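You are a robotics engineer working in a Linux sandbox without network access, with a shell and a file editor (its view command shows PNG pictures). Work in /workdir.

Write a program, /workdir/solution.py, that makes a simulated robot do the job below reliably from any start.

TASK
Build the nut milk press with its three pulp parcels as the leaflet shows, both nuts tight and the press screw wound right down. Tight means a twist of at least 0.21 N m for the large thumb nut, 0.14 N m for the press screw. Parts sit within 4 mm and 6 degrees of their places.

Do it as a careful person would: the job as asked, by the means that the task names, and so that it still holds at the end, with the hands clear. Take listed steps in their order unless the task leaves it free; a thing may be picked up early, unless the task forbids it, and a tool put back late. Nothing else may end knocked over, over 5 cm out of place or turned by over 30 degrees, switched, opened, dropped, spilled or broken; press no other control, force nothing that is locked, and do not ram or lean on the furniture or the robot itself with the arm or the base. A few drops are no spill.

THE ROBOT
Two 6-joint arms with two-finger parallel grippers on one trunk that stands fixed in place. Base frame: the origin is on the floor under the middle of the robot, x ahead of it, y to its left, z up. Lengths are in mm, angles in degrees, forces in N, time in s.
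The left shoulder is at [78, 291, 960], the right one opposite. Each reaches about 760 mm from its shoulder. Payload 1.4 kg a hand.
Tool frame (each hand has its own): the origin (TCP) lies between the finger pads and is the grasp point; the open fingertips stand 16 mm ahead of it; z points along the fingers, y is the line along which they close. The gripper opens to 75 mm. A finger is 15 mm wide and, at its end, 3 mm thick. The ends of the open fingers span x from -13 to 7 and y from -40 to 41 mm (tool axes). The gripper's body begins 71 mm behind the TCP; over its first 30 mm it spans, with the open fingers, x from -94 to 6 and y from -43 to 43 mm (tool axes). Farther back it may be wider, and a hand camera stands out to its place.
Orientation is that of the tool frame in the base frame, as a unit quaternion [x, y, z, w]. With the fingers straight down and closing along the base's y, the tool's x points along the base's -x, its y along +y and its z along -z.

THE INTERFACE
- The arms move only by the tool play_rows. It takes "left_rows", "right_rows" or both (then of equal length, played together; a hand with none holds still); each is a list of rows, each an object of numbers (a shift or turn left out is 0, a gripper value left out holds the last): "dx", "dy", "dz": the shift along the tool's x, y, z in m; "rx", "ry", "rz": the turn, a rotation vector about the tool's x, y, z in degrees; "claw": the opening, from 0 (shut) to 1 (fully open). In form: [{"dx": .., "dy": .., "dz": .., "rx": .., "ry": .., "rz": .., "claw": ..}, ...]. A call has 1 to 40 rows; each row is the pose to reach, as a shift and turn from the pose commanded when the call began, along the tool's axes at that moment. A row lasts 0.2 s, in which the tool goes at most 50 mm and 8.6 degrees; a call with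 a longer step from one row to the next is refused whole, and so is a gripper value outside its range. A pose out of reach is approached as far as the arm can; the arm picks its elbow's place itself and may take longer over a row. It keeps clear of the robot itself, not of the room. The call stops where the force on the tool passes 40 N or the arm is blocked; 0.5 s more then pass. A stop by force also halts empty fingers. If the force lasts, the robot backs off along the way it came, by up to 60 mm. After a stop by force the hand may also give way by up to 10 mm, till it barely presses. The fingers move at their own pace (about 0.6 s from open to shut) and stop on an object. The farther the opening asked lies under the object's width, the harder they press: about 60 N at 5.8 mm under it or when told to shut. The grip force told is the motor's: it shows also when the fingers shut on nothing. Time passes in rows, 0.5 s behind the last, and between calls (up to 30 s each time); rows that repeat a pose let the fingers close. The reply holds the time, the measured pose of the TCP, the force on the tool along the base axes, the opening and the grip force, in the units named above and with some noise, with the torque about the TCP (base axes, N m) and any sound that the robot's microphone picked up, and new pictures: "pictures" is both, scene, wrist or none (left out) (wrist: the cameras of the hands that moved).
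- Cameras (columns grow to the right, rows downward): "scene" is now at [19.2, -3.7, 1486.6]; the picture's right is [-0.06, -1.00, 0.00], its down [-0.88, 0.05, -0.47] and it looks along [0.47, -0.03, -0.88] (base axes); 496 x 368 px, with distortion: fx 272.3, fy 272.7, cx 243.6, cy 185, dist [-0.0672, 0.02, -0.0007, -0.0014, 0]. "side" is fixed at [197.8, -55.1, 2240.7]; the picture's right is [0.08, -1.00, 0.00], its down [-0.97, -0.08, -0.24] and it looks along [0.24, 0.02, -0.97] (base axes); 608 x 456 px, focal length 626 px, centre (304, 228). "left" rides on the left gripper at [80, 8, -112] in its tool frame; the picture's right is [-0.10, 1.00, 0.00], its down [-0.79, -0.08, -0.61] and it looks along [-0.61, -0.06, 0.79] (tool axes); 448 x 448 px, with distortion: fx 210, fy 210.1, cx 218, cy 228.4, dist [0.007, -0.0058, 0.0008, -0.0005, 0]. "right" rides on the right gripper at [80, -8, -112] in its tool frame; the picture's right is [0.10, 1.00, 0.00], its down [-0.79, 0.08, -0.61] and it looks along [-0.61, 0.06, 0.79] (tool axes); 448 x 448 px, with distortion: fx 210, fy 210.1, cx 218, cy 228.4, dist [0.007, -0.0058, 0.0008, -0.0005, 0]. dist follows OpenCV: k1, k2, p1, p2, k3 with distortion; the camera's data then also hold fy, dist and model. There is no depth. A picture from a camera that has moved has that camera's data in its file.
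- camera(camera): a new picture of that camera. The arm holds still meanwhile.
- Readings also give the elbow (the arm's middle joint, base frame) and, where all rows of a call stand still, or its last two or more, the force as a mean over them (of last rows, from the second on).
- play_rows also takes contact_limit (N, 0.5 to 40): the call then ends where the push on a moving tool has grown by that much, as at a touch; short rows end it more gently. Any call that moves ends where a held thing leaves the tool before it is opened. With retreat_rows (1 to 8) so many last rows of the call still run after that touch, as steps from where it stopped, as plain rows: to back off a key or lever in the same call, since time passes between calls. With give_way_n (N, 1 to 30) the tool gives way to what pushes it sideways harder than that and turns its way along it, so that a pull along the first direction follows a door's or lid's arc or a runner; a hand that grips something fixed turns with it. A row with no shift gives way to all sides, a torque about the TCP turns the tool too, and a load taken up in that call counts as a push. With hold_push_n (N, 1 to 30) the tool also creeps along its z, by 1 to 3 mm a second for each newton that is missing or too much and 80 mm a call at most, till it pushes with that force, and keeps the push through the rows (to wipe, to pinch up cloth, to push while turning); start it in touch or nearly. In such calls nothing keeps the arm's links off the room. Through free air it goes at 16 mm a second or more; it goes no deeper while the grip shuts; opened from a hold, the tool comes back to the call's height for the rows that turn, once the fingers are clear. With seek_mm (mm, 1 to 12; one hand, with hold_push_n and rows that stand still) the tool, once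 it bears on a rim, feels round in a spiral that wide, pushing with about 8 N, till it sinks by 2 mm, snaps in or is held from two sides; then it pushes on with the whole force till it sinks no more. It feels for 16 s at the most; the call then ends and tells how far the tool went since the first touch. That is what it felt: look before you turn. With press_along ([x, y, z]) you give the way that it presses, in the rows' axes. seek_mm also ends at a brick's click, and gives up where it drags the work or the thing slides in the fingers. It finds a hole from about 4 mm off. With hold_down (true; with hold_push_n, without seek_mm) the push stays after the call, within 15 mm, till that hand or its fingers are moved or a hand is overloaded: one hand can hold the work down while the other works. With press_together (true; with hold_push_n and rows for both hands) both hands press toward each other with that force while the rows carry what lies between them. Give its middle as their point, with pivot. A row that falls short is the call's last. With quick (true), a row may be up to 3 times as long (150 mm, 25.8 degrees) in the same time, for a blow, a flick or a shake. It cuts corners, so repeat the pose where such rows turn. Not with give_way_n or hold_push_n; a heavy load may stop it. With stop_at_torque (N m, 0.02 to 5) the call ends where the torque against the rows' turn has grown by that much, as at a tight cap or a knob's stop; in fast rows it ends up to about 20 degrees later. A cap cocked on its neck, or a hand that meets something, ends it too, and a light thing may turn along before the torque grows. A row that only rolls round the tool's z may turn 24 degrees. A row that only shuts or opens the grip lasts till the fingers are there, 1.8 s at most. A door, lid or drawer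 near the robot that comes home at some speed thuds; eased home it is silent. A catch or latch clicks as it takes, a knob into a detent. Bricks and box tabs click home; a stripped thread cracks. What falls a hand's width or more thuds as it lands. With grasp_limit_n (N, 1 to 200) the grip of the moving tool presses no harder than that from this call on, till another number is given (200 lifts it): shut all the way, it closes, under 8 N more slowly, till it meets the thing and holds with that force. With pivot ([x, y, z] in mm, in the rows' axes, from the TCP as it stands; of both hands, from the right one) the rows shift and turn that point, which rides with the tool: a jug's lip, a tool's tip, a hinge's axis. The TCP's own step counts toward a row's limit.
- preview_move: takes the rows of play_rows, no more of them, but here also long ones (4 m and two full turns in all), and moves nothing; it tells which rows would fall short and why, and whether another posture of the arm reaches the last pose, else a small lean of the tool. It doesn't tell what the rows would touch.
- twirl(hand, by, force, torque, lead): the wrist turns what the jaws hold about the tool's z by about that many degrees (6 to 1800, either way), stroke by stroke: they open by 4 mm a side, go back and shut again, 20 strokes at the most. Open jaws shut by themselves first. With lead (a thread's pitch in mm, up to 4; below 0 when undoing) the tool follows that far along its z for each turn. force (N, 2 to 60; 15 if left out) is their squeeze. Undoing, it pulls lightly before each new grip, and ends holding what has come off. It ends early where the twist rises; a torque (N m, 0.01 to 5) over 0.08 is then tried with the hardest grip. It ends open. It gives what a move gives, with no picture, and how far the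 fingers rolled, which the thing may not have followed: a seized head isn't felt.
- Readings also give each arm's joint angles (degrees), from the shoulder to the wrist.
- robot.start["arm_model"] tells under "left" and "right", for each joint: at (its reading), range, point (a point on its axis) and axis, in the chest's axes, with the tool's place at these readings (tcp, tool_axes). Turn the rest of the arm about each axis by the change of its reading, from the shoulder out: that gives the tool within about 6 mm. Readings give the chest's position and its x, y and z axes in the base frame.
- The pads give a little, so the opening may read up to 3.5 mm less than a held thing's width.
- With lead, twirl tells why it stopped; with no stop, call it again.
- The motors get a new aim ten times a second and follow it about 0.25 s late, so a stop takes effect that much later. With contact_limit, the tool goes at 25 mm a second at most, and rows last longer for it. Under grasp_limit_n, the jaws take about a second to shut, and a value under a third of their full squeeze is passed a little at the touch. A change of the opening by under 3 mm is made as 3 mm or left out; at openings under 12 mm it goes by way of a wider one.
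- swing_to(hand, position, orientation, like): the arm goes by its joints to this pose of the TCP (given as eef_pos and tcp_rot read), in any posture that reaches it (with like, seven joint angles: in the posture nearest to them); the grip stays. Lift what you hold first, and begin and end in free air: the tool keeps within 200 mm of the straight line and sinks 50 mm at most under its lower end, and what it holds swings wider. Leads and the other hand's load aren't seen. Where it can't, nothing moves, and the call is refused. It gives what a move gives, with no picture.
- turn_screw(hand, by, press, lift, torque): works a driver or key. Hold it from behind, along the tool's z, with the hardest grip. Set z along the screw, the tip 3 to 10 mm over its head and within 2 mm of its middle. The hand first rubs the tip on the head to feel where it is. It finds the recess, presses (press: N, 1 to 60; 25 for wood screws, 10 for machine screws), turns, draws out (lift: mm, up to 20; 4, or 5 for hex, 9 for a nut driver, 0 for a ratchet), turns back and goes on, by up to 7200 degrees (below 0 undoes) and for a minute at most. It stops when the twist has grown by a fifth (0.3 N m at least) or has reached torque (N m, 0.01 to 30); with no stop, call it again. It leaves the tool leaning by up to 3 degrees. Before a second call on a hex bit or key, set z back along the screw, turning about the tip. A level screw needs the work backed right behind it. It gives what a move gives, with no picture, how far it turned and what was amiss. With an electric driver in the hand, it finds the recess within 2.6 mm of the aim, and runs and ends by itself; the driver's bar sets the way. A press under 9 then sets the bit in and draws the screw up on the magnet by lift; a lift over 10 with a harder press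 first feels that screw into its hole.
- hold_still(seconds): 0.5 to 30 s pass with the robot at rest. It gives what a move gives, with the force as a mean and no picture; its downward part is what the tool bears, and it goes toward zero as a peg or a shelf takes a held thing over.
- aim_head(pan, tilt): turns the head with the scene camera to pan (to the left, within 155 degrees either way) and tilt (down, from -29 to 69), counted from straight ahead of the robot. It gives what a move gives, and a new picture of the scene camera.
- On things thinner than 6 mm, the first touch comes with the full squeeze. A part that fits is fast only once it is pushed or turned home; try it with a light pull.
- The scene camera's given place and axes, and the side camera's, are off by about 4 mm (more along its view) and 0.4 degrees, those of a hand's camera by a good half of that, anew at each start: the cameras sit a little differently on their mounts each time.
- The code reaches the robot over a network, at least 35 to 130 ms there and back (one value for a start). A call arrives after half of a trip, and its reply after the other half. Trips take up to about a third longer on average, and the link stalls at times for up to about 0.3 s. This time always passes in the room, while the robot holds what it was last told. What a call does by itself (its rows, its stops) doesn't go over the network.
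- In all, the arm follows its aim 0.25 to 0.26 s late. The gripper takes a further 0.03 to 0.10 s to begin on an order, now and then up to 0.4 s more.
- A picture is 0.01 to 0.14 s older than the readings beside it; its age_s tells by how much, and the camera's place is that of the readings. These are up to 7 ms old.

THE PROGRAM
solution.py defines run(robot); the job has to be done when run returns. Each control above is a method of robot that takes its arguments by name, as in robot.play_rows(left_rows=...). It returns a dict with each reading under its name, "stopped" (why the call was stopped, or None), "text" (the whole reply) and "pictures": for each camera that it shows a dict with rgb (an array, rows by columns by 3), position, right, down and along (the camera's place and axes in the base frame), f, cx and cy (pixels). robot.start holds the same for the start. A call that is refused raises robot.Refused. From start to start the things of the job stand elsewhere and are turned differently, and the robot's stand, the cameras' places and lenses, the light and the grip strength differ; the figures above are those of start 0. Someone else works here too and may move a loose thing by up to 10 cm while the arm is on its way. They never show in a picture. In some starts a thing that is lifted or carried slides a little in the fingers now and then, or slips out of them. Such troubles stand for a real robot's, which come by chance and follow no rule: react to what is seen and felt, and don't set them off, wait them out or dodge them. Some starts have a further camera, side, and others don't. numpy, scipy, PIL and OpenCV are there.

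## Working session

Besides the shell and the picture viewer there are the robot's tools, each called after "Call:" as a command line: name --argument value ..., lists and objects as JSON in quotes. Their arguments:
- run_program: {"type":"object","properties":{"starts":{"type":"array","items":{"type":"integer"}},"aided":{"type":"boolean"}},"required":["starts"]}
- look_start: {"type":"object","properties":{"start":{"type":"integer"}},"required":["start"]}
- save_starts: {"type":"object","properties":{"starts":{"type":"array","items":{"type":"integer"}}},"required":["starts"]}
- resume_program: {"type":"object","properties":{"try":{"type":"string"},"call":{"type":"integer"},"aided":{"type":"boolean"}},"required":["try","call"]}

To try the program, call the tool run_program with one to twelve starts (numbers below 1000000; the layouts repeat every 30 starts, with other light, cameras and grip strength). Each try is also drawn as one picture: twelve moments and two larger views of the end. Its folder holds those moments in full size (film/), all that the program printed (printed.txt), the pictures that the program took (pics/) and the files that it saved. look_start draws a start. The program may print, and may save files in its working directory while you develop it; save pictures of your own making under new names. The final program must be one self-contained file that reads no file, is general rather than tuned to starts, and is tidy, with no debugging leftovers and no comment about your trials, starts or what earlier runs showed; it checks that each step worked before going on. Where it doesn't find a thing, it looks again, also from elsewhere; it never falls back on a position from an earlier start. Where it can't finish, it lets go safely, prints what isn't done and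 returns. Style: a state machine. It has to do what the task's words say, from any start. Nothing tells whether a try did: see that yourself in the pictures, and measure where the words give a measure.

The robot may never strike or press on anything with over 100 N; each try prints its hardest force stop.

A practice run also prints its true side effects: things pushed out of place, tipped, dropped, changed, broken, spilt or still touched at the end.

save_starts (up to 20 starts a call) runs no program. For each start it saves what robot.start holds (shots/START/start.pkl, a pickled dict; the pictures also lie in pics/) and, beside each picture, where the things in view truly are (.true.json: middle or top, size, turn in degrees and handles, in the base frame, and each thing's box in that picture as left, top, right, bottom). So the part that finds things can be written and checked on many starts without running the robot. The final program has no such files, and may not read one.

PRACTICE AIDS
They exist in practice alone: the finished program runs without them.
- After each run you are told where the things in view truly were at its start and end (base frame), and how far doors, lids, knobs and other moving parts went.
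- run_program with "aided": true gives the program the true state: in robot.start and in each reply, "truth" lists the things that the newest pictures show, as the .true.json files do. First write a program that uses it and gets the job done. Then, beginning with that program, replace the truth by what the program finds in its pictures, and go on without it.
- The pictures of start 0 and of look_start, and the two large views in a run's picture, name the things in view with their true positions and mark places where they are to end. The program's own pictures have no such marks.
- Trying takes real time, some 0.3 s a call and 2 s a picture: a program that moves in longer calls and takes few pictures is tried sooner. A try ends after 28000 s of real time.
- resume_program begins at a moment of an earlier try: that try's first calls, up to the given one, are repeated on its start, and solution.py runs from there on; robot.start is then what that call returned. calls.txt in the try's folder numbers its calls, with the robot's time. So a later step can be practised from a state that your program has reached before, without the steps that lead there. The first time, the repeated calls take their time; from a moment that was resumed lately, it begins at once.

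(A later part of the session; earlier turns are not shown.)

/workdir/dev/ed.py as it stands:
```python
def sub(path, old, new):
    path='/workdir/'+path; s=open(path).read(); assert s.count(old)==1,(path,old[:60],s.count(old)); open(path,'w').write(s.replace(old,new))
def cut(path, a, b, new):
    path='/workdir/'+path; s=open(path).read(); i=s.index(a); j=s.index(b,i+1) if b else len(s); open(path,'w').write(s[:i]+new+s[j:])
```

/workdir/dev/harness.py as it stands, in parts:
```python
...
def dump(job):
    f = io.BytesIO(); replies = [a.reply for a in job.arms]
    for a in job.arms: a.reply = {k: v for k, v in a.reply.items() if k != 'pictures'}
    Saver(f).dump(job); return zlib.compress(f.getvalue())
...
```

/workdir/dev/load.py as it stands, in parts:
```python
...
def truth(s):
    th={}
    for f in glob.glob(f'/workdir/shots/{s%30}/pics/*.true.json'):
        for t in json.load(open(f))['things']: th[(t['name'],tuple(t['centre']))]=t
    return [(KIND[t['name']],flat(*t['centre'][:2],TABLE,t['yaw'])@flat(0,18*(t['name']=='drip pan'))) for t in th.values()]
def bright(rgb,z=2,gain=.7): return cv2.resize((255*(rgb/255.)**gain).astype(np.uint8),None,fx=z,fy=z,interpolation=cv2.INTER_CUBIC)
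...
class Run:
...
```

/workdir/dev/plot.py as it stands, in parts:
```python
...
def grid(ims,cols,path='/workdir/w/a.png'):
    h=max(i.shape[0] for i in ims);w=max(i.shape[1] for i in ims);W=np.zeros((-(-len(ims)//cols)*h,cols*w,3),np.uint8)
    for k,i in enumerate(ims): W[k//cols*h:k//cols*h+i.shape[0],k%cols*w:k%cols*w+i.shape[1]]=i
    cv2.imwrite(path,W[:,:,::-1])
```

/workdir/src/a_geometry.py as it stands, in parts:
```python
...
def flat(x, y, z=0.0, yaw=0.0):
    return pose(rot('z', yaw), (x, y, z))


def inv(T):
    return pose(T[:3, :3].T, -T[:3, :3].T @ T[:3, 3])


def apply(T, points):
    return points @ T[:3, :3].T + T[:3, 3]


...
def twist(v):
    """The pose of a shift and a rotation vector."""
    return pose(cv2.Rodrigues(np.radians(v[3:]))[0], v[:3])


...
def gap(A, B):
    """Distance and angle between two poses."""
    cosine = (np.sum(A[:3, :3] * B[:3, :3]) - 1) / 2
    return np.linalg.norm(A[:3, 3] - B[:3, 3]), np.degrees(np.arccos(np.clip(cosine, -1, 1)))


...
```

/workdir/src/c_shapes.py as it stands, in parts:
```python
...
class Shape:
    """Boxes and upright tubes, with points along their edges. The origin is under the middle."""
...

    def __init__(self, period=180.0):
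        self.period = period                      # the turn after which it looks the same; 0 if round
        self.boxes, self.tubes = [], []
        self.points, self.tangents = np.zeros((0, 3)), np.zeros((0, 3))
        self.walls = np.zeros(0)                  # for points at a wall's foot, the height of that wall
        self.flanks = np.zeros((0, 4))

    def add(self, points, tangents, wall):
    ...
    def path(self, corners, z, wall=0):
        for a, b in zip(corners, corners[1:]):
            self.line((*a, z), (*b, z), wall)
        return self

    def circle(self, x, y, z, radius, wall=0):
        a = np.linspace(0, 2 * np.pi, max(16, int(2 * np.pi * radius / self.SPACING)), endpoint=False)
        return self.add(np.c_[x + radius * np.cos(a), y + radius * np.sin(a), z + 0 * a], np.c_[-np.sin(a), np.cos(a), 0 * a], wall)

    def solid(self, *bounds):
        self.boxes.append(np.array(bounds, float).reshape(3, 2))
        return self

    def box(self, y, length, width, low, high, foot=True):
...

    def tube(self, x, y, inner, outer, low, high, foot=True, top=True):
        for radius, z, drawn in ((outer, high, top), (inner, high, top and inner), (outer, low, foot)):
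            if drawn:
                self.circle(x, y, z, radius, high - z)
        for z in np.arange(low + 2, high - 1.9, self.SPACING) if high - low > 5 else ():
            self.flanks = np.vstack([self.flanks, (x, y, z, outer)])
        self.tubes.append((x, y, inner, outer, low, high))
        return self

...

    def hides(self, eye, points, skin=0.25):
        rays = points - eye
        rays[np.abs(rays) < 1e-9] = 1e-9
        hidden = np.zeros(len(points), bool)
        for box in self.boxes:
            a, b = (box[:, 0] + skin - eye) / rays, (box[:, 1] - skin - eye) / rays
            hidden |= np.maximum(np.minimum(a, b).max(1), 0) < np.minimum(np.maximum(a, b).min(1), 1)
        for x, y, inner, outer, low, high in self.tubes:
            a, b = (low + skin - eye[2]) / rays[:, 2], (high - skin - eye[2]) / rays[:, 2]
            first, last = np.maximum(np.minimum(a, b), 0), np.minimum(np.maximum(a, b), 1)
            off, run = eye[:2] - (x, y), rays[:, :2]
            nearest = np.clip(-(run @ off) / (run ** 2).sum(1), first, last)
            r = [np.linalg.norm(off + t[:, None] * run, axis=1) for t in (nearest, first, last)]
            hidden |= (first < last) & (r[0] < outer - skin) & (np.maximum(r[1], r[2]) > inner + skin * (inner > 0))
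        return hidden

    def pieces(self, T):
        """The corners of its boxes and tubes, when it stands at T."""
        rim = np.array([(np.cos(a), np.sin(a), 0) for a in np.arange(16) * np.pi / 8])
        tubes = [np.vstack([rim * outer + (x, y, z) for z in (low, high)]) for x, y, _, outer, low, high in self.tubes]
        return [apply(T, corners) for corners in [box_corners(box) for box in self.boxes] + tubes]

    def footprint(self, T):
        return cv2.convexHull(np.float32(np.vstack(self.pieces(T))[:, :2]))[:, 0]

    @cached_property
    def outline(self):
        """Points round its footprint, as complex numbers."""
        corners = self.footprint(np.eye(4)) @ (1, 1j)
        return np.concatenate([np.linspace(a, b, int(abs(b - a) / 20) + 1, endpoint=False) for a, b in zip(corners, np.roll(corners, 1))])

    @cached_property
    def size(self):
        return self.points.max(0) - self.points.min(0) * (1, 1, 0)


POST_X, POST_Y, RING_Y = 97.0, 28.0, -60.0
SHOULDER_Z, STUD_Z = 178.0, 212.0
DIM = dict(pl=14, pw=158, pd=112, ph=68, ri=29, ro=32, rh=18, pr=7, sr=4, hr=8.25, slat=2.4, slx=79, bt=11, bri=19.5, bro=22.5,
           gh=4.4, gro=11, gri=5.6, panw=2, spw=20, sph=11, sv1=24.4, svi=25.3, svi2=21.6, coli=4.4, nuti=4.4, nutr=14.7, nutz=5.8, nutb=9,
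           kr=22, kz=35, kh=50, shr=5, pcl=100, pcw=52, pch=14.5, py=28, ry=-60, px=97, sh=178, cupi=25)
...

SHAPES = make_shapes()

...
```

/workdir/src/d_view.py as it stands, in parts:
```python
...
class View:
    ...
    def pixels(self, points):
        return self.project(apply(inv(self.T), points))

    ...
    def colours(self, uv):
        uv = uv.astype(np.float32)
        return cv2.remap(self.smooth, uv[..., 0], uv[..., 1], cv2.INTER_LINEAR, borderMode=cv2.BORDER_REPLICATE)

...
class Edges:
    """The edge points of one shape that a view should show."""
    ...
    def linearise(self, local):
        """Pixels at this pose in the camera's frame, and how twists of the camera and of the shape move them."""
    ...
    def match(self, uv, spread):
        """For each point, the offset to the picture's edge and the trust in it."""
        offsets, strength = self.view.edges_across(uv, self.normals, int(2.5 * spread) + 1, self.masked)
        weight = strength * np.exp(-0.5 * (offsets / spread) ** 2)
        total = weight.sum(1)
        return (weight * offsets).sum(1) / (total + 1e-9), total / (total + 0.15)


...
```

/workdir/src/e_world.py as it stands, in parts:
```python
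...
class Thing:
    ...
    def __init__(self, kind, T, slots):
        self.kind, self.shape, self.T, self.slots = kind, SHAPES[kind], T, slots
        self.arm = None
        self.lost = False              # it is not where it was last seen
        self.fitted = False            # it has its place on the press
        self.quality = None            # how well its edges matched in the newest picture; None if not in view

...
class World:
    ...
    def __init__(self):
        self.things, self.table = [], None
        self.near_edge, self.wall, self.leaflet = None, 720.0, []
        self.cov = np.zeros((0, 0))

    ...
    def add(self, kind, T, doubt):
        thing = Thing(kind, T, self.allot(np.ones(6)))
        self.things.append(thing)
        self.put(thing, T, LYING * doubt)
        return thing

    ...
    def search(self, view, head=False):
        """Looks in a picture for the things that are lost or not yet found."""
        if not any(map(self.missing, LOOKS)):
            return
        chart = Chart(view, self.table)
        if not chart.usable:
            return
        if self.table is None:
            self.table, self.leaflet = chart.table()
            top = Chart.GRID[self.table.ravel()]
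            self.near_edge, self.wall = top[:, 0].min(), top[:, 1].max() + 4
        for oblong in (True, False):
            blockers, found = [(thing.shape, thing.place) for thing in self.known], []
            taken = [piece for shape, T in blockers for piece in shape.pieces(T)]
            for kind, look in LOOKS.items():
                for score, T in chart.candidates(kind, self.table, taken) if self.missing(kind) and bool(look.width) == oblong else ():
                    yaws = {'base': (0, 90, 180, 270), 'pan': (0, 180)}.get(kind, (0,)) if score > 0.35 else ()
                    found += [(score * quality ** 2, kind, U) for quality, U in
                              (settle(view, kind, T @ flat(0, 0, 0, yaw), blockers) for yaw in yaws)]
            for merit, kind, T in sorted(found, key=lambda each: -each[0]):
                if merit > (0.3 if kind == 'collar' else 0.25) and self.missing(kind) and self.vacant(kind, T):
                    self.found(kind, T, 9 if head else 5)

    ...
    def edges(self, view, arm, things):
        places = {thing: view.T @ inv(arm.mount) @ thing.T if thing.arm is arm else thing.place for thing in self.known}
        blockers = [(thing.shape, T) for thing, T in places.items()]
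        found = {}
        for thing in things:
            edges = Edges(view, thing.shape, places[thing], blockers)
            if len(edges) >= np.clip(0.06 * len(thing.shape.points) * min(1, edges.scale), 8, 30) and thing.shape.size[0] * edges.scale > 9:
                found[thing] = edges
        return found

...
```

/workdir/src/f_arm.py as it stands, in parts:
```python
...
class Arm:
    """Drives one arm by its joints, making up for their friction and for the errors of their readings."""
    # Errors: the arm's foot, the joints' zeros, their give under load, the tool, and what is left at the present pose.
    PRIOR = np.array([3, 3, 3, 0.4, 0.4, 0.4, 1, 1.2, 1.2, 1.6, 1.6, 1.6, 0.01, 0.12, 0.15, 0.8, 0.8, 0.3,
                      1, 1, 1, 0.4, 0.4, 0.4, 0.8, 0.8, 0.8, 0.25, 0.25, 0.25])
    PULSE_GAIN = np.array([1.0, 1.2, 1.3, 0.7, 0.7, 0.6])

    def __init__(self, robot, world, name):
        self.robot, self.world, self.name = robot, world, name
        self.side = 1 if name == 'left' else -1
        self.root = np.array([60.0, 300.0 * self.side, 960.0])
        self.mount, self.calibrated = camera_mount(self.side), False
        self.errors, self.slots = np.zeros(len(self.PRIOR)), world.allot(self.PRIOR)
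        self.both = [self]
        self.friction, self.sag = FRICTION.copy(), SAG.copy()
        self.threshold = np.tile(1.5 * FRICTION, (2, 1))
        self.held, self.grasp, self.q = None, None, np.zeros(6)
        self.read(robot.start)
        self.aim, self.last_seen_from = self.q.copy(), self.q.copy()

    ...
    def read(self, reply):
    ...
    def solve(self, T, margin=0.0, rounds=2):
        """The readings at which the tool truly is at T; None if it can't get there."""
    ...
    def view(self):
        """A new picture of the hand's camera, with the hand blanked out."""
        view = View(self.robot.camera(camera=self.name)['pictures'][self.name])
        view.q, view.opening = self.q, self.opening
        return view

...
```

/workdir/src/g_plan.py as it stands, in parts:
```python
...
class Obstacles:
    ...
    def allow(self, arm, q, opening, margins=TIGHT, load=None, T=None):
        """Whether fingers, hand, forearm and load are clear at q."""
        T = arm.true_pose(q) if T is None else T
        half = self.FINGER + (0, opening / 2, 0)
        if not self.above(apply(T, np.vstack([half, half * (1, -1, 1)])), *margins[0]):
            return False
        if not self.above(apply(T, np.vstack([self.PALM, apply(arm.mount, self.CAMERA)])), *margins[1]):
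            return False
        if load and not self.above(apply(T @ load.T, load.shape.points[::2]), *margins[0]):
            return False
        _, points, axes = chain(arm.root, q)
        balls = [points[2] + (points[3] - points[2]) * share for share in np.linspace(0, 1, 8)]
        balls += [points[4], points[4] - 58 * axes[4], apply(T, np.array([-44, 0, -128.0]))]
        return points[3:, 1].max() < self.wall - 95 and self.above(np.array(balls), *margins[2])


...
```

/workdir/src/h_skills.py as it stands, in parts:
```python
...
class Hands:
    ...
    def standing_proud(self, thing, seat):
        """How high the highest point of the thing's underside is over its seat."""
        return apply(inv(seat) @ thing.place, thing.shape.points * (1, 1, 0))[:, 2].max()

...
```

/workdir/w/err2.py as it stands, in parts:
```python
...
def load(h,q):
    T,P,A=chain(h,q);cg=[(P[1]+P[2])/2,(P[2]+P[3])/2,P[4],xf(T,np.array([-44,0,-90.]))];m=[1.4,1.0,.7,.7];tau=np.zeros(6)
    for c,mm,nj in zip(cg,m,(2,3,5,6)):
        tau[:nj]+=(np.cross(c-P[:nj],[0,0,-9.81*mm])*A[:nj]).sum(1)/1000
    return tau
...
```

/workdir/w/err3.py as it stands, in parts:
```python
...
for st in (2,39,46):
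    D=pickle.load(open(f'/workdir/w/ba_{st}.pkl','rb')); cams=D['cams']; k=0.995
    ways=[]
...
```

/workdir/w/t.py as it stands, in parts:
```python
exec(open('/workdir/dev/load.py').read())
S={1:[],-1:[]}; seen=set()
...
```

View /workdir/w/a.png

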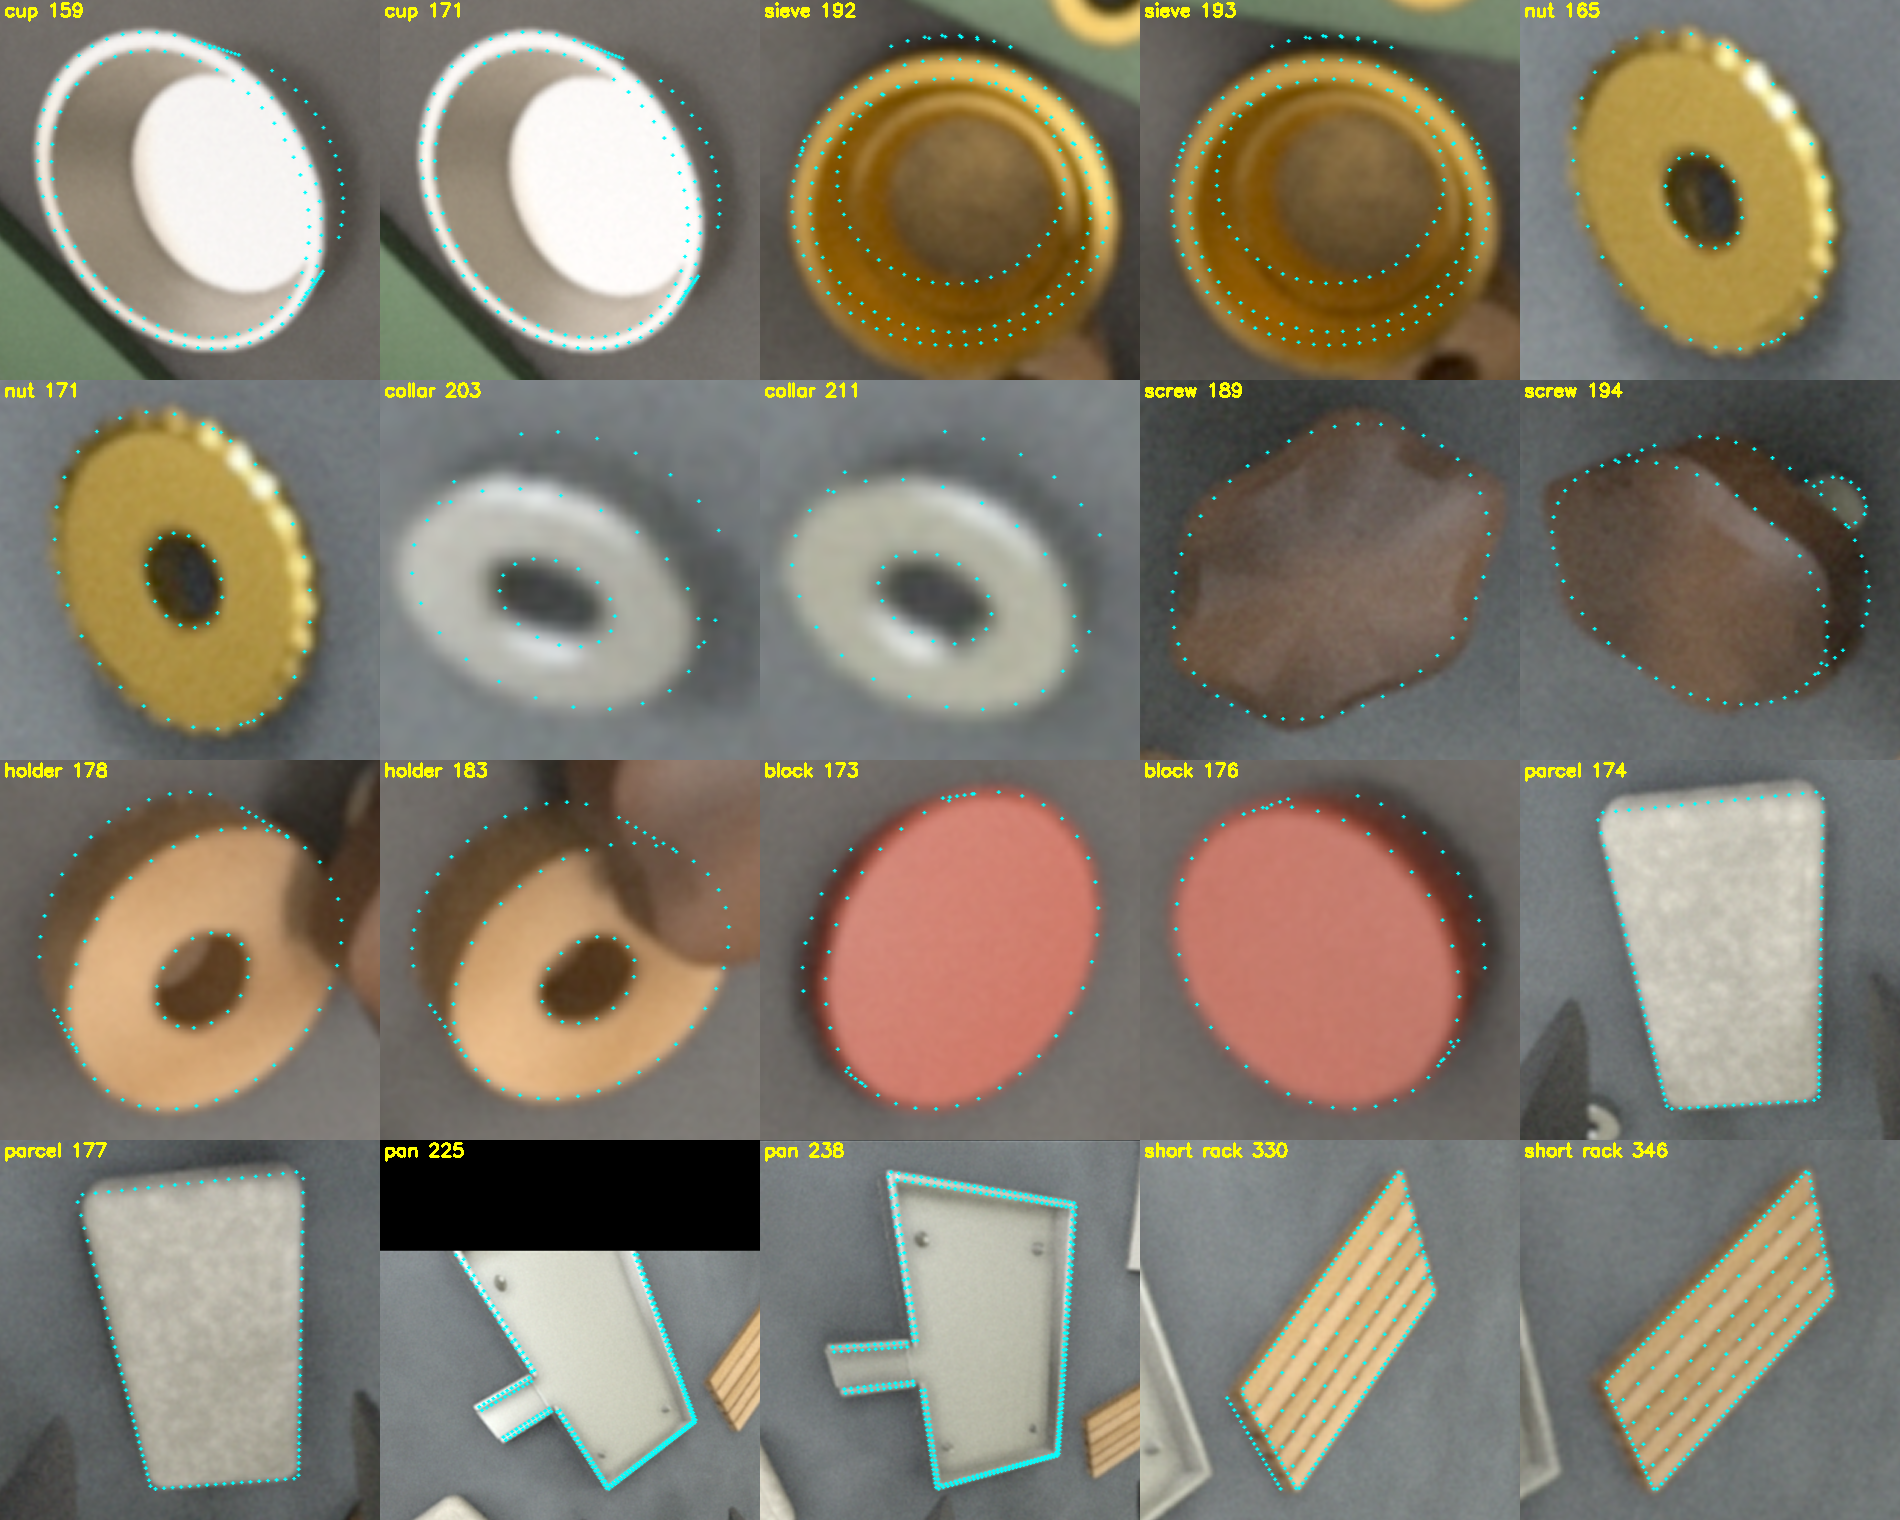

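```bash
cd /workdir; cat > w/e.py <<'E'
exec(open('/workdir/dev/ed.py').read())
sub('src/c_shapes.py',"""        self.flanks = np.zeros((0, 4))
""","""        self.curves = np.zeros((0, 4, 3))         # points in rounded parts: middle, axis, two radii that span the arc
""")
cut('src/c_shapes.py',"    def tube(self","    def hides(self",'''    def rounded(self, a, b, first, second):
        """Part of a cylinder round the line from a to b, between two radii at right angles."""
        line = Shape().line(a, b)
        self.curves = np.vstack([self.curves, [(p, t, first, second) for p, t in zip(line.points, line.tangents)]])
        return self

    def cushion(self, length, width, height, radius):
        """A box with rounded edges."""
        half, middle = np.diag([length, width, height]) / 2 - radius * np.eye(3), np.array([0, 0, height / 2])
        for axis, first, second in ((0, 1, 2), (1, 2, 0), (2, 0, 1)):
            for i, j in ((-1, -1), (-1, 1), (1, -1), (1, 1)):
                corner = middle + i * half[first] + j * half[second]
                self.rounded(corner - half[axis], corner + half[axis], i * radius * np.eye(3)[first], j * radius * np.eye(3)[second])
        return self.solid(-length / 2, length / 2, -width / 2, width / 2, 0, height)

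    def tube(self, x, y, inner, outer, low, high, foot=True, top=True):
        for radius, z, drawn in ((outer, high, top), (inner, high, top and inner), (outer, low, foot)):
            if drawn:
                self.circle(x, y, z, radius, high - z)
        for i, j in ((-1, -1), (-1, 1), (1, -1), (1, 1)) if high - low > 5 else ():
            self.rounded((x, y, low), (x, y, high), (i * outer, 0, 0), (0, j * outer, 0))
        self.tubes.append((x, y, inner, outer, low, high))
        return self

    def edges(self, eye):
        """Edge points, their directions and walls, with the outlines of the rounded parts as seen from eye."""
        middle, axis, first, second = self.curves.transpose(1, 0, 2)
        square = (first ** 2).sum(1)
        a, b = (((eye - middle) * radius).sum(1) / square for radius in (first, second))
        outlines, directions = [], []
        for side in (-1, 1):
            angle = np.arctan2(b, a) + side * np.arccos(np.minimum(1 / np.hypot(a, b), 1))
            on_arc = angle % (2 * np.pi) < np.pi / 2
            outlines.append((middle + np.cos(angle)[:, None] * first + np.sin(angle)[:, None] * second)[on_arc])
            directions.append(axis[on_arc])
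        points = np.vstack([self.points] + outlines)
        return points, np.vstack([self.tangents] + directions), np.pad(self.walls, (0, len(points) - len(self.walls)))

''')
sub('src/c_shapes.py',"    def hides(self, eye, points, skin=0.25):\n        rays = points - eye","    def hides(self, eye, points):\n        skin, rays = self.skin, points - eye")
sub('src/c_shapes.py',"    def __init__(self, period=180.0):\n","    def __init__(self, period=180.0, skin=0.25):\n")
sub('src/c_shapes.py',"        self.boxes, self.tubes = [], []\n","        self.skin = skin                          # how far its solids may stand out of its true surface\n        self.boxes, self.tubes = [], []\n")
cut('src/c_shapes.py',"    @cached_property\n    def size","POST_X",'''    @cached_property
    def corners(self):
        return np.vstack(self.pieces(np.eye(4)))

    @cached_property
    def surface(self):
        """Points spread over its edges."""
        return np.vstack([self.points[::2], self.curves[:, 0] + self.curves[:, 2] + self.curves[:, 3]])

    @cached_property
    def size(self):
        return np.ptp(self.corners, axis=0)


''')
cut('src/c_shapes.py',"DIM = dict","SHAPES = make_shapes()",'''DIM = dict(pl=14, pw=158, pd=112, ph=68, ri=29, ro=32, rh=18, pr=7, sr=4, hr=8.25, bt=11, bri=19.5, bro=22.5, st=210,
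           gh=4.4, gro=11, gri=5.6, panw=2, spw=20, sph=11, sv1=24.4, svi=25.3, svz=12, svm=18.5, svmz=1.5, coli=4.4, nuti=4.4, nutr=14.7, nutz=5.8, nutb=9,
           kr=21.75, kl=1.25, kz=35, kh=50, shr=5, pcr=4, py=28, ry=-60, px=97, sh=178, cupi=25, cupb=2, cupr=27.5, svo=28.5, rl=226, rw=56, bl=240, bw=195,
           gl=232, gw=34, gt=14, rt=8, hz=24, hro=19, hri=6.5, brh=16, s1=5.7, s2=17.1, pnl=70, pnw=48, pnh=17, pcl=100, pcw=52, pch=16)


def make_shapes(dim=DIM):
    class d: pass
    d = d(); d.__dict__.update(dim)
    base = Shape(360).box(0, d.bl, d.bw, 0, d.pl).box(d.py, d.pw, d.pd, d.pl, d.ph).tube(0, d.ry, d.ri, d.ro, d.pl, d.rh, foot=False)
    rack = Shape().box(0, d.rl, d.rw, 0, d.rt)
    short = Shape().box(0, 128, 56, 0, 10)
    board = Shape().box(0, d.rl, d.rw, 0, d.bt).tube(0, 0, d.bri, d.bro, d.bt, d.brh, foot=False)
    bar = Shape().box(0, d.gl, d.gw, 0, d.gt).circle(0, 0, d.gt, d.gro).circle(0, 0, d.gt, d.gri)
    for x in (-d.px, d.px):
        base.tube(x, d.py, 0, d.pr, d.pl, d.sh, foot=False).tube(x, d.py, 0, d.sr, d.sh, d.st, foot=False, top=False)
        rack.circle(x, 0, d.rt, d.hr)
        board.circle(x, 0, d.bt, d.hr)
        bar.circle(x, 0, d.gt, d.gh)
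    for y in (-d.s2, -d.s1, d.s1, d.s2):
        rack.line((-78, y, d.rt), (78, y, d.rt), spacing=9)
        short.line((-64, y, 10), (64, y, 10), spacing=9)
    pan = Shape(360).solid(-70, 70, -48, 48, 0, 2).solid(-70, 70, 46, 48, 0, 17).solid(-10, 10, -84, -48, 0, 2)
    s = d.spw / 2
    for side in (-1, 1):
        for inset in (0, d.panw):
            x, y = side * (d.pnl - inset), d.pnw - inset
            pan.path([(side * s, -y), (x, -y), (x, y), (0, y)], d.pnh)
            pan.line((side * (s - inset), -48, d.sph), (side * (s - inset), -84, d.sph))
        pan.path([(0, -84), (side * s, -84), (side * s, -48), (side * 70, -48), (side * 70, 48), (0, 48)], 0, 9)
        pan.solid(*sorted((side * 68, side * 70)), -48, 48, 0, 17).solid(*sorted((side * 10, side * 70)), -48, -46, 0, 17)
        pan.solid(*sorted((side * 8, side * 10)), -84, -48, 0, 11)
    screw = Shape(60, skin=2.5).tube(0, 0, 0, d.shr, 0, d.kz, top=False)
    screw.tubes.append((0, 0, 0, d.kr + d.kl, d.kz - 2, d.kh + 2))
    for z in (d.kh, d.kz):
        screw.loop([(d.kr + d.kl * np.cos(6 * a)) * np.array([np.cos(a), np.sin(a)]) for a in np.arange(48) * np.pi / 24], z, d.kh - z)
    return {
        'base': base, 'pan': pan, 'rack': rack, 'short rack': short, 'board': board, 'bar': bar, 'screw': screw,
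        'parcel': Shape(skin=2).cushion(d.pcl, d.pcw, d.pch, d.pcr),
        'block': Shape(0).tube(0, 0, 0, 18, 0, 16),
        'cup': Shape(0).tube(0, 0, d.cupi, d.cupr, 0, 36, foot=False).circle(0, 0, d.cupb, d.cupi),
        'sieve': Shape(0).tube(0, 0, d.svi, d.svo, d.svz, 24).tube(0, 0, 22, d.sv1, 0, d.svz, foot=False, top=False).circle(0, 0, d.svmz, d.svm),
        'collar': Shape(0).tube(0, 0, d.coli, 11, 0, 8, foot=False),
        'nut': Shape(0).tube(0, 0, d.nuti, d.nutr, d.nutz, 15).tube(0, 0, 0, d.nutb, 0, d.nutz, top=False),
        'holder': Shape(0).tube(0, 0, d.hri, d.hro, 0, d.hz),
    }


''')
cut('src/c_shapes.py',"    def circle(self","    def solid(self",'''    def loop(self, xy, z, wall=0):
        ahead = np.roll(xy, -1, axis=0) - np.roll(xy, 1, axis=0)
        return self.add(np.c_[xy, np.full(len(xy), z)], np.pad(ahead / np.linalg.norm(ahead, axis=1)[:, None], ((0, 0), (0, 1))), wall)

    def circle(self, x, y, z, radius, wall=0):
        a = np.linspace(0, 2 * np.pi, max(16, int(2 * np.pi * radius / self.SPACING)), endpoint=False)
        return self.loop((x, y) + radius * np.c_[np.cos(a), np.sin(a)], z, wall)

''')
sub('src/g_plan.py',"load.shape.points[::2]","load.shape.surface")
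sub('src/h_skills.py',"thing.shape.points * (1, 1, 0)","thing.shape.corners * (1, 1, 0)")
sub('src/d_wfind.py',"{'base': (0, 90, 180, 270), 'pan': (0, 180)}","{}") if 0 else None
sub('src/e_world.py',"{'base': (0, 90, 180, 270), 'pan': (0, 180)}","{'base': (0, 90, 180, 270), 'pan': (0, 180), 'screw': (0, 15, 30, 45)}")
sub('src/e_world.py',"np.clip(0.06 * len(thing.shape.points) * min(1, edges.scale), 8, 30)","np.clip(thing.shape.size[0] / 6 * min(1, edges.scale), 8, 30)")
sub('src/f_arm.py',"""[3, 3, 3, 0.4, 0.4, 0.4, 1, 1.2, 1.2, 1.6, 1.6, 1.6, 0.01, 0.12, 0.15, 0.8, 0.8, 0.3,
                      1, 1, 1, 0.4, 0.4, 0.4, 0.8, 0.8, 0.8, 0.25, 0.25, 0.25]""","""[9, 9, 3, 0.5, 0.6, 0.7, 1, 1, 1, 2.8, 2.8, 2.8, 0.01, 0.1, 0.12, 0.3, 0.3, 0.3,
                      1.2, 1.2, 2, 0.4, 0.4, 0.4, 0.8, 0.8, 0.8, 0.25, 0.25, 0.25]""")
sub('src/f_arm.py',"        self.both = [self]\n","        self.errors[15:17] = 0.67\n        self.both = [self]\n")
E
python w/e.py
cat > dev/cal.py <<'E'
exec(open('/workdir/dev/load.py').read())
names=list(DIM); dim={k:v+0.003 for k,v in DIM.items()}
data=[]
for st in (2,39,46):
    r=Run(f'016_start{st}'); D=pickle.load(open(f'/workdir/w/ba_{st}.pkl','rb')); views=[]
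    for c,cam in list(zip(D['calls'],D['cams']))[::2]:
        v=r.view(c); v.T=cam[1]; views.append(v)
    things=[]
    for k,T in D['things']:
        tr=[U for kk,U in truth(st) if kk==k and gap(U,T)[0]<12]
        if not (st==2 and k=='cup'): things.append([k,T,tr[0] if tr else None])
    for th in things:
        if th[0]=='screw':
            near=sorted(views,key=lambda v:gap(v.T,th[1])[0])[:12]
            def sc(T): return sum(e.match(v.pixels(apply(T,e.points)),1.)[1].sum() for v in near for e in [Edges(v,SHAPES['screw'],T,[(SHAPES['screw'],T)])] if len(e))
            th[1]=max((th[1]@flat(0,0,0,a) for a in range(0,60,6)),key=sc)
    data.append((views,things))
bias=0.; nd=len(names)+1; d0=np.array([DIM[n] for n in names]+[0.])
for spread in (1.6,1.2,1,.9,.8,.8):
    S=make_shapes(dim); alt=[make_shapes(dict(dim,**{n:dim[n]+1e-4})) for n in names]
    dep={k:[i for i,A in enumerate(alt) if not(np.array_equal(A[k].points,S[k].points) and np.array_equal(A[k].curves,S[k].curves))] for k in S}
    cur=np.array([dim[n] for n in names]+[bias]); HH=np.eye(nd)/9; gg=(d0-cur)/9; keep=[]; Q={}
    for views,things in data:
        nv,nt=len(views),len(things); n=6*nv+3*nt; H=np.eye(n+nd)*np.r_[np.full(n,.03),np.zeros(nd)]; g=np.zeros(n+nd); items=[(S[k],T) for k,T,_ in things]
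        for j,(k,T,U) in enumerate(things):
            if U is not None: ix=6*nv+3*j+np.arange(2); H[ix,ix]+=1/.35**2; g[ix]+=(inv(T)@U)[:2,3]/.35**2
        for i,v in enumerate(views):
            for j,(k,T,_) in enumerate(things):
                e=Edges(v,S[k],T,items)
                if len(e)<12 or e.scale<.55: continue
                L=inv(v.T)@T; uv,mc,mt=e.linearise(L); eye=inv(L)[:3,3]; md=np.zeros((len(e),nd))
                for a in dep[k]:
                    P=alt[a][k].edges(eye)[0]
                    if len(P)==len(S[k].edges(eye)[0]): md[:,a]=((P[e.index]-e.points)*1e4*mt[:,:3]).sum(1)
                c=v.colours(np.stack([uv-1.5*e.normals,uv+1.5*e.normals],1)).mean(2); md[:,-1]=(c[:,0]-c[:,1])/(c.sum(1)+10)
                o,t=e.match(uv+e.normals*(md[:,-1:]*bias),spread); Q.setdefault(k,[]).append(t.mean())
                w=t*np.clip((t.mean()-.4)/.2,0,1)*min(1,60/len(e))/((0.4/e.scale)**2+(0.25*e.scale)**2+.1)
                M=np.c_[mc,mt[:,[0,1,5]]*(1,1,bool(S[k].period)),md]; ix=np.r_[6*i:6*i+6,6*nv+3*j:6*nv+3*j+3,n:n+nd]
                H[np.ix_(ix,ix)]+=M.T@(M*w[:,None]); g[ix]+=M.T@(w*o)
        A=np.linalg.solve(H[:n,:n],np.c_[H[:n,n:],g[:n]]); HH+=H[n:,n:]-H[n:,:n]@A[:,:-1]; gg+=g[n:]-H[n:,:n]@A[:,-1]; keep.append(A)
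    d=np.linalg.solve(HH,gg)*1.3; bias+=d[-1]
    for i,nm in enumerate(names): dim[nm]+=d[i]
    for (views,things),A in zip(data,keep):
        x=A[:,-1]*1.3-A[:,:-1]@d
        for i,v in enumerate(views): v.T=v.T@twist(x[6*i:6*i+6])
        for j,th in enumerate(things): a,b,c=x[6*len(views)+3*j:][:3]; th[1]=th[1]@flat(a,b,0,c)
print('bias',bias); print({k:round(float(np.mean(q)),2) for k,q in Q.items()})
print(' '.join(f'{n}={dim[n]:.1f}({DIM[n]})' for n in names))
for views,things in data: print([(k,np.round((inv(U)@T)[:2,3],1).tolist()) for k,T,U in things if U is not None and gap(U,T)[0]>.6])
pickle.dump((dim,[([v.T for v in views],things) for views,things in data]),open('/workdir/w/cal.pkl','wb'))
E
time python dev/cal.py
```

```text
bias -0.05187342025303465
{'rack': 0.86, 'base': 0.81, 'pan': 0.79, 'bar': 0.86, 'holder': 0.8, 'parcel': 0.77, 'block': 0.82, 'screw': 0.82, 'board': 0.84, 'sieve': 0.79, 'short rack': 0.82, 'collar': 0.84, 'nut': 0.82, 'cup': 0.77}
pl=13.3(14) pw=157.7(158) pd=111.9(112) ph=66.9(68) ri=28.1(29) ro=31.1(32) rh=19.0(18) pr=7.4(7) sr=3.4(4) hr=8.4(8.25) bt=10.9(11) bri=21.6(19.5) bro=23.5(22.5) st=208.6(210) gh=4.5(4.4) gro=10.6(11) gri=6.4(5.6) panw=2.4(2) spw=19.7(20) sph=10.5(11) sv1=24.8(24.4) svi=25.4(25.3) svz=12.0(12) svm=18.5(18.5) svmz=-2.7(1.5) coli=4.0(4.4) nuti=4.2(4.4) nutr=14.5(14.7) nutz=6.1(5.8) nutb=5.7(9) kr=22.7(21.75) kl=1.3(1.25) kz=39.8(35) kh=52.6(50) shr=4.5(5) pcr=6.1(4) py=28.2(28) ry=-61.2(-60) px=97.3(97) sh=177.6(178) cupi=25.2(25) cupb=-2.7(2) cupr=27.6(27.5) svo=28.8(28.5) rl=226.7(226) rw=56.2(56) bl=240.2(240) bw=194.2(195) gl=232.3(232) gw=33.8(34) gt=13.7(14) rt=7.2(8) hz=24.2(24) hro=19.0(19) hri=6.5(6.5) brh=15.4(16) s1=4.3(5.7) s2=16.1(17.1) pnl=69.1(70) pnw=48.0(48) pnh=16.5(17) pcl=99.3(100) pcw=51.4(52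) pch=18.5(16)
[('parcel', [-0.3, -0.7]), ('parcel', [-0.5, -0.1]), ('parcel', [0.7, 0.2]), ('pan', [0.5, 0.8]), ('rack', [1.1, 0.0]), ('rack', [-0.4, 0.5]), ('bar', [1.0, -0.3]), ('board', [0.4, 0.6]), ('sieve', [0.7, 0.2]), ('block', [-0.5, 0.5]), ('collar', [-0.9, 0.3])]
[('parcel', [-0.0, -0.2]), ('parcel', [0.1, 0.9]), ('rack', [-0.9, 0.1]), ('base', [0.2, 0.7]), ('board', [-0.7, 0.4]), ('bar', [0.4, -0.4]), ('block', [-0.3, -0.3]), ('nut', [-0.2, -1.1]), ('collar', [0.3, -0.7]), ('cup', [0.2, 0.1]), ('sieve', [-1.1, 0.3])]
[('parcel', [-0.2, 1.0]), ('parcel', [-1.1, -0.7]), ('pan', [0.4, -0.9]), ('rack', [-1.1, -0.2]), ('board', [-0.9, -0.3]), ('rack', [0.8, -0.7]), ('base', [0.2, 0.5]), ('short rack', [-0.6, -0.2]), ('block', [0.2, -0.2]), ('nut', [1.3, -0.0]), ('sieve', [-0.8, -0.1]), ('collar', [0.8, -0.3]), ('cup', [0.3, 1.3])]
real	1m4.988s
user	1m48.879s
sys	0m0.549s
```

```bash
cd /workdir; cat > w/e.py <<'E'
exec(open('/workdir/dev/ed.py').read())
sub('src/c_shapes.py',".circle(0, 0, d.cupb, d.cupi)",".circle(0, 0, d.cupb, d.cupbr)")
sub('src/c_shapes.py',"cupb=2,","cupb=2, cupbr=24.2,")
sub('src/c_shapes.py',"svm=18.5","svm=17.8")
sub('src/c_shapes.py',"kr=21.75, kl=1.25, kz=35, kh=50, shr=5, pcr=4","kr=22.7, kl=1.3, kz=40, kh=53, shr=4.6, pcr=5")
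sub('src/c_shapes.py',"bri=19.5, bro=22.5","bri=20, bro=23")
sub('dev/cal.py',"HH=np.eye(nd)/9; gg=(d0-cur)/9;","HH=np.diag(PW); gg=(d0-cur)*PW;")
sub('dev/cal.py',"for spread in (1.6","PW=np.array([1e4 if n in 'rt gt brh pch rl gl bl bw pnh pnl pnw svmz cupb'.split() else 1/9 for n in names+['b']])\nfor spread in (1.6")
E
python w/e.py; python dev/cal.py | head -3
cat > w/t.py <<'E'
exec(open('/workdir/dev/load.py').read())
dim,data=pickle.load(open('w/cal.pkl','rb')); S=make_shapes(dim); best={}
for st,(cams,things) in zip((2,39,46),data):
    r=Run(f'016_start{st}'); D=pickle.load(open(f'/workdir/w/ba_{st}.pkl','rb'))
    for c,C in zip(D['calls'][::2],cams):
        for kind,T,_ in things:
          for nm,pt in ([(kind,(0,0,5))] if kind!='base' else [('ring',(0,-60,16)),('stud',(97,28,195)),('stud',(-97,28,195)),('top',(0,28,68))]):
            P=apply(T,np.array(pt,float)); p=apply(inv(C),P)
            if p[2]>40 and abs(p[0]/p[2])<.8 and -.85<p[1]/p[2]<-.15: best.setdefault(nm,[]).append((np.linalg.norm(p),r,c,C,kind,T,P))
ims=[]
for nm,h,n in (('parcel',65,2),('board',35,2),('screw',60,1),('ring',45,2),('stud',35,3),('top',100,2),('pan',90,2),('bar',25,1)):
    for d,r,c,C,kind,T,P in sorted(best[nm],key=lambda e:e[0])[:n]:
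        v=r.view(c); v.T=C; m=v.pixels((P+(0,0,22*(nm=='screw')))[None])[0]; z=190/(h*230/d)
        A=np.array([[z,0,190-m[0]*z],[0,z,190-m[1]*z]]); im=cv2.warpAffine(bright(v.rgb,1),A,(380,380),flags=cv2.INTER_CUBIC)
        e=Edges(v,S[kind],T,[(S[kind],T)])
        for p in v.pixels(apply(T,e.points)): cv2.circle(im,tuple(np.int32((A@np.r_[p,1])*16)),20,(0,255,255),-1,cv2.LINE_AA,4)
        cv2.putText(im,f'{nm} {d:.0f}',(4,16),0,.6,(255,255,0),2); ims.append(im)
grid(ims,5)
E
python w/t.py
```

```text
bias 0.10746813339041267
{'rack': 0.86, 'base': 0.81, 'pan': 0.81, 'bar': 0.86, 'holder': 0.8, 'parcel': 0.78, 'block': 0.82, 'screw': 0.82, 'board': 0.84, 'sieve': 0.8, 'short rack': 0.83, 'collar': 0.84, 'nut': 0.82, 'cup': 0.81}
pl=13.2(14) pw=157.6(158) pd=112.0(112) ph=67.0(68) ri=28.1(29) ro=31.1(32) rh=19.1(18) pr=7.4(7) sr=3.6(4) hr=8.4(8.25) bt=11.2(11) bri=21.6(20) bro=23.8(23) st=209.7(210) gh=4.6(4.4) gro=10.6(11) gri=6.5(5.6) panw=1.8(2) spw=20.5(20) sph=10.1(11) sv1=24.8(24.4) svi=25.4(25.3) svz=11.9(12) svm=16.3(17.8) svmz=1.5(1.5) coli=4.1(4.4) nuti=4.2(4.4) nutr=14.4(14.7) nutz=5.8(5.8) nutb=5.9(9) kr=22.7(22.7) kl=1.3(1.3) kz=39.9(40) kh=52.7(53) shr=4.1(4.6) pcr=4.2(5) py=27.8(28) ry=-61.7(-60) px=97.2(97) sh=177.7(178) cupi=25.3(25) cupb=2.0(2) cupbr=22.9(24.2) cupr=27.6(27.5) svo=28.7(28.5) rl=226.0(226) rw=56.0(56) bl=240.0(240) bw=195.0(195) gl=232.0(232) gw=33.7(34) gt=14.0(14) rt=8.0(8) hz=24.3(24) hro=18.9(19) hri=6.6(6.5) brh=16.0(16) s1=4.2(5.7) s2=16.0(17.1) pnl=70.0(70) pnw=48.0(48) pnh=17.0(17) pcl=99.3(100) pcw=51.1(52) pch=16.0(16)
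```

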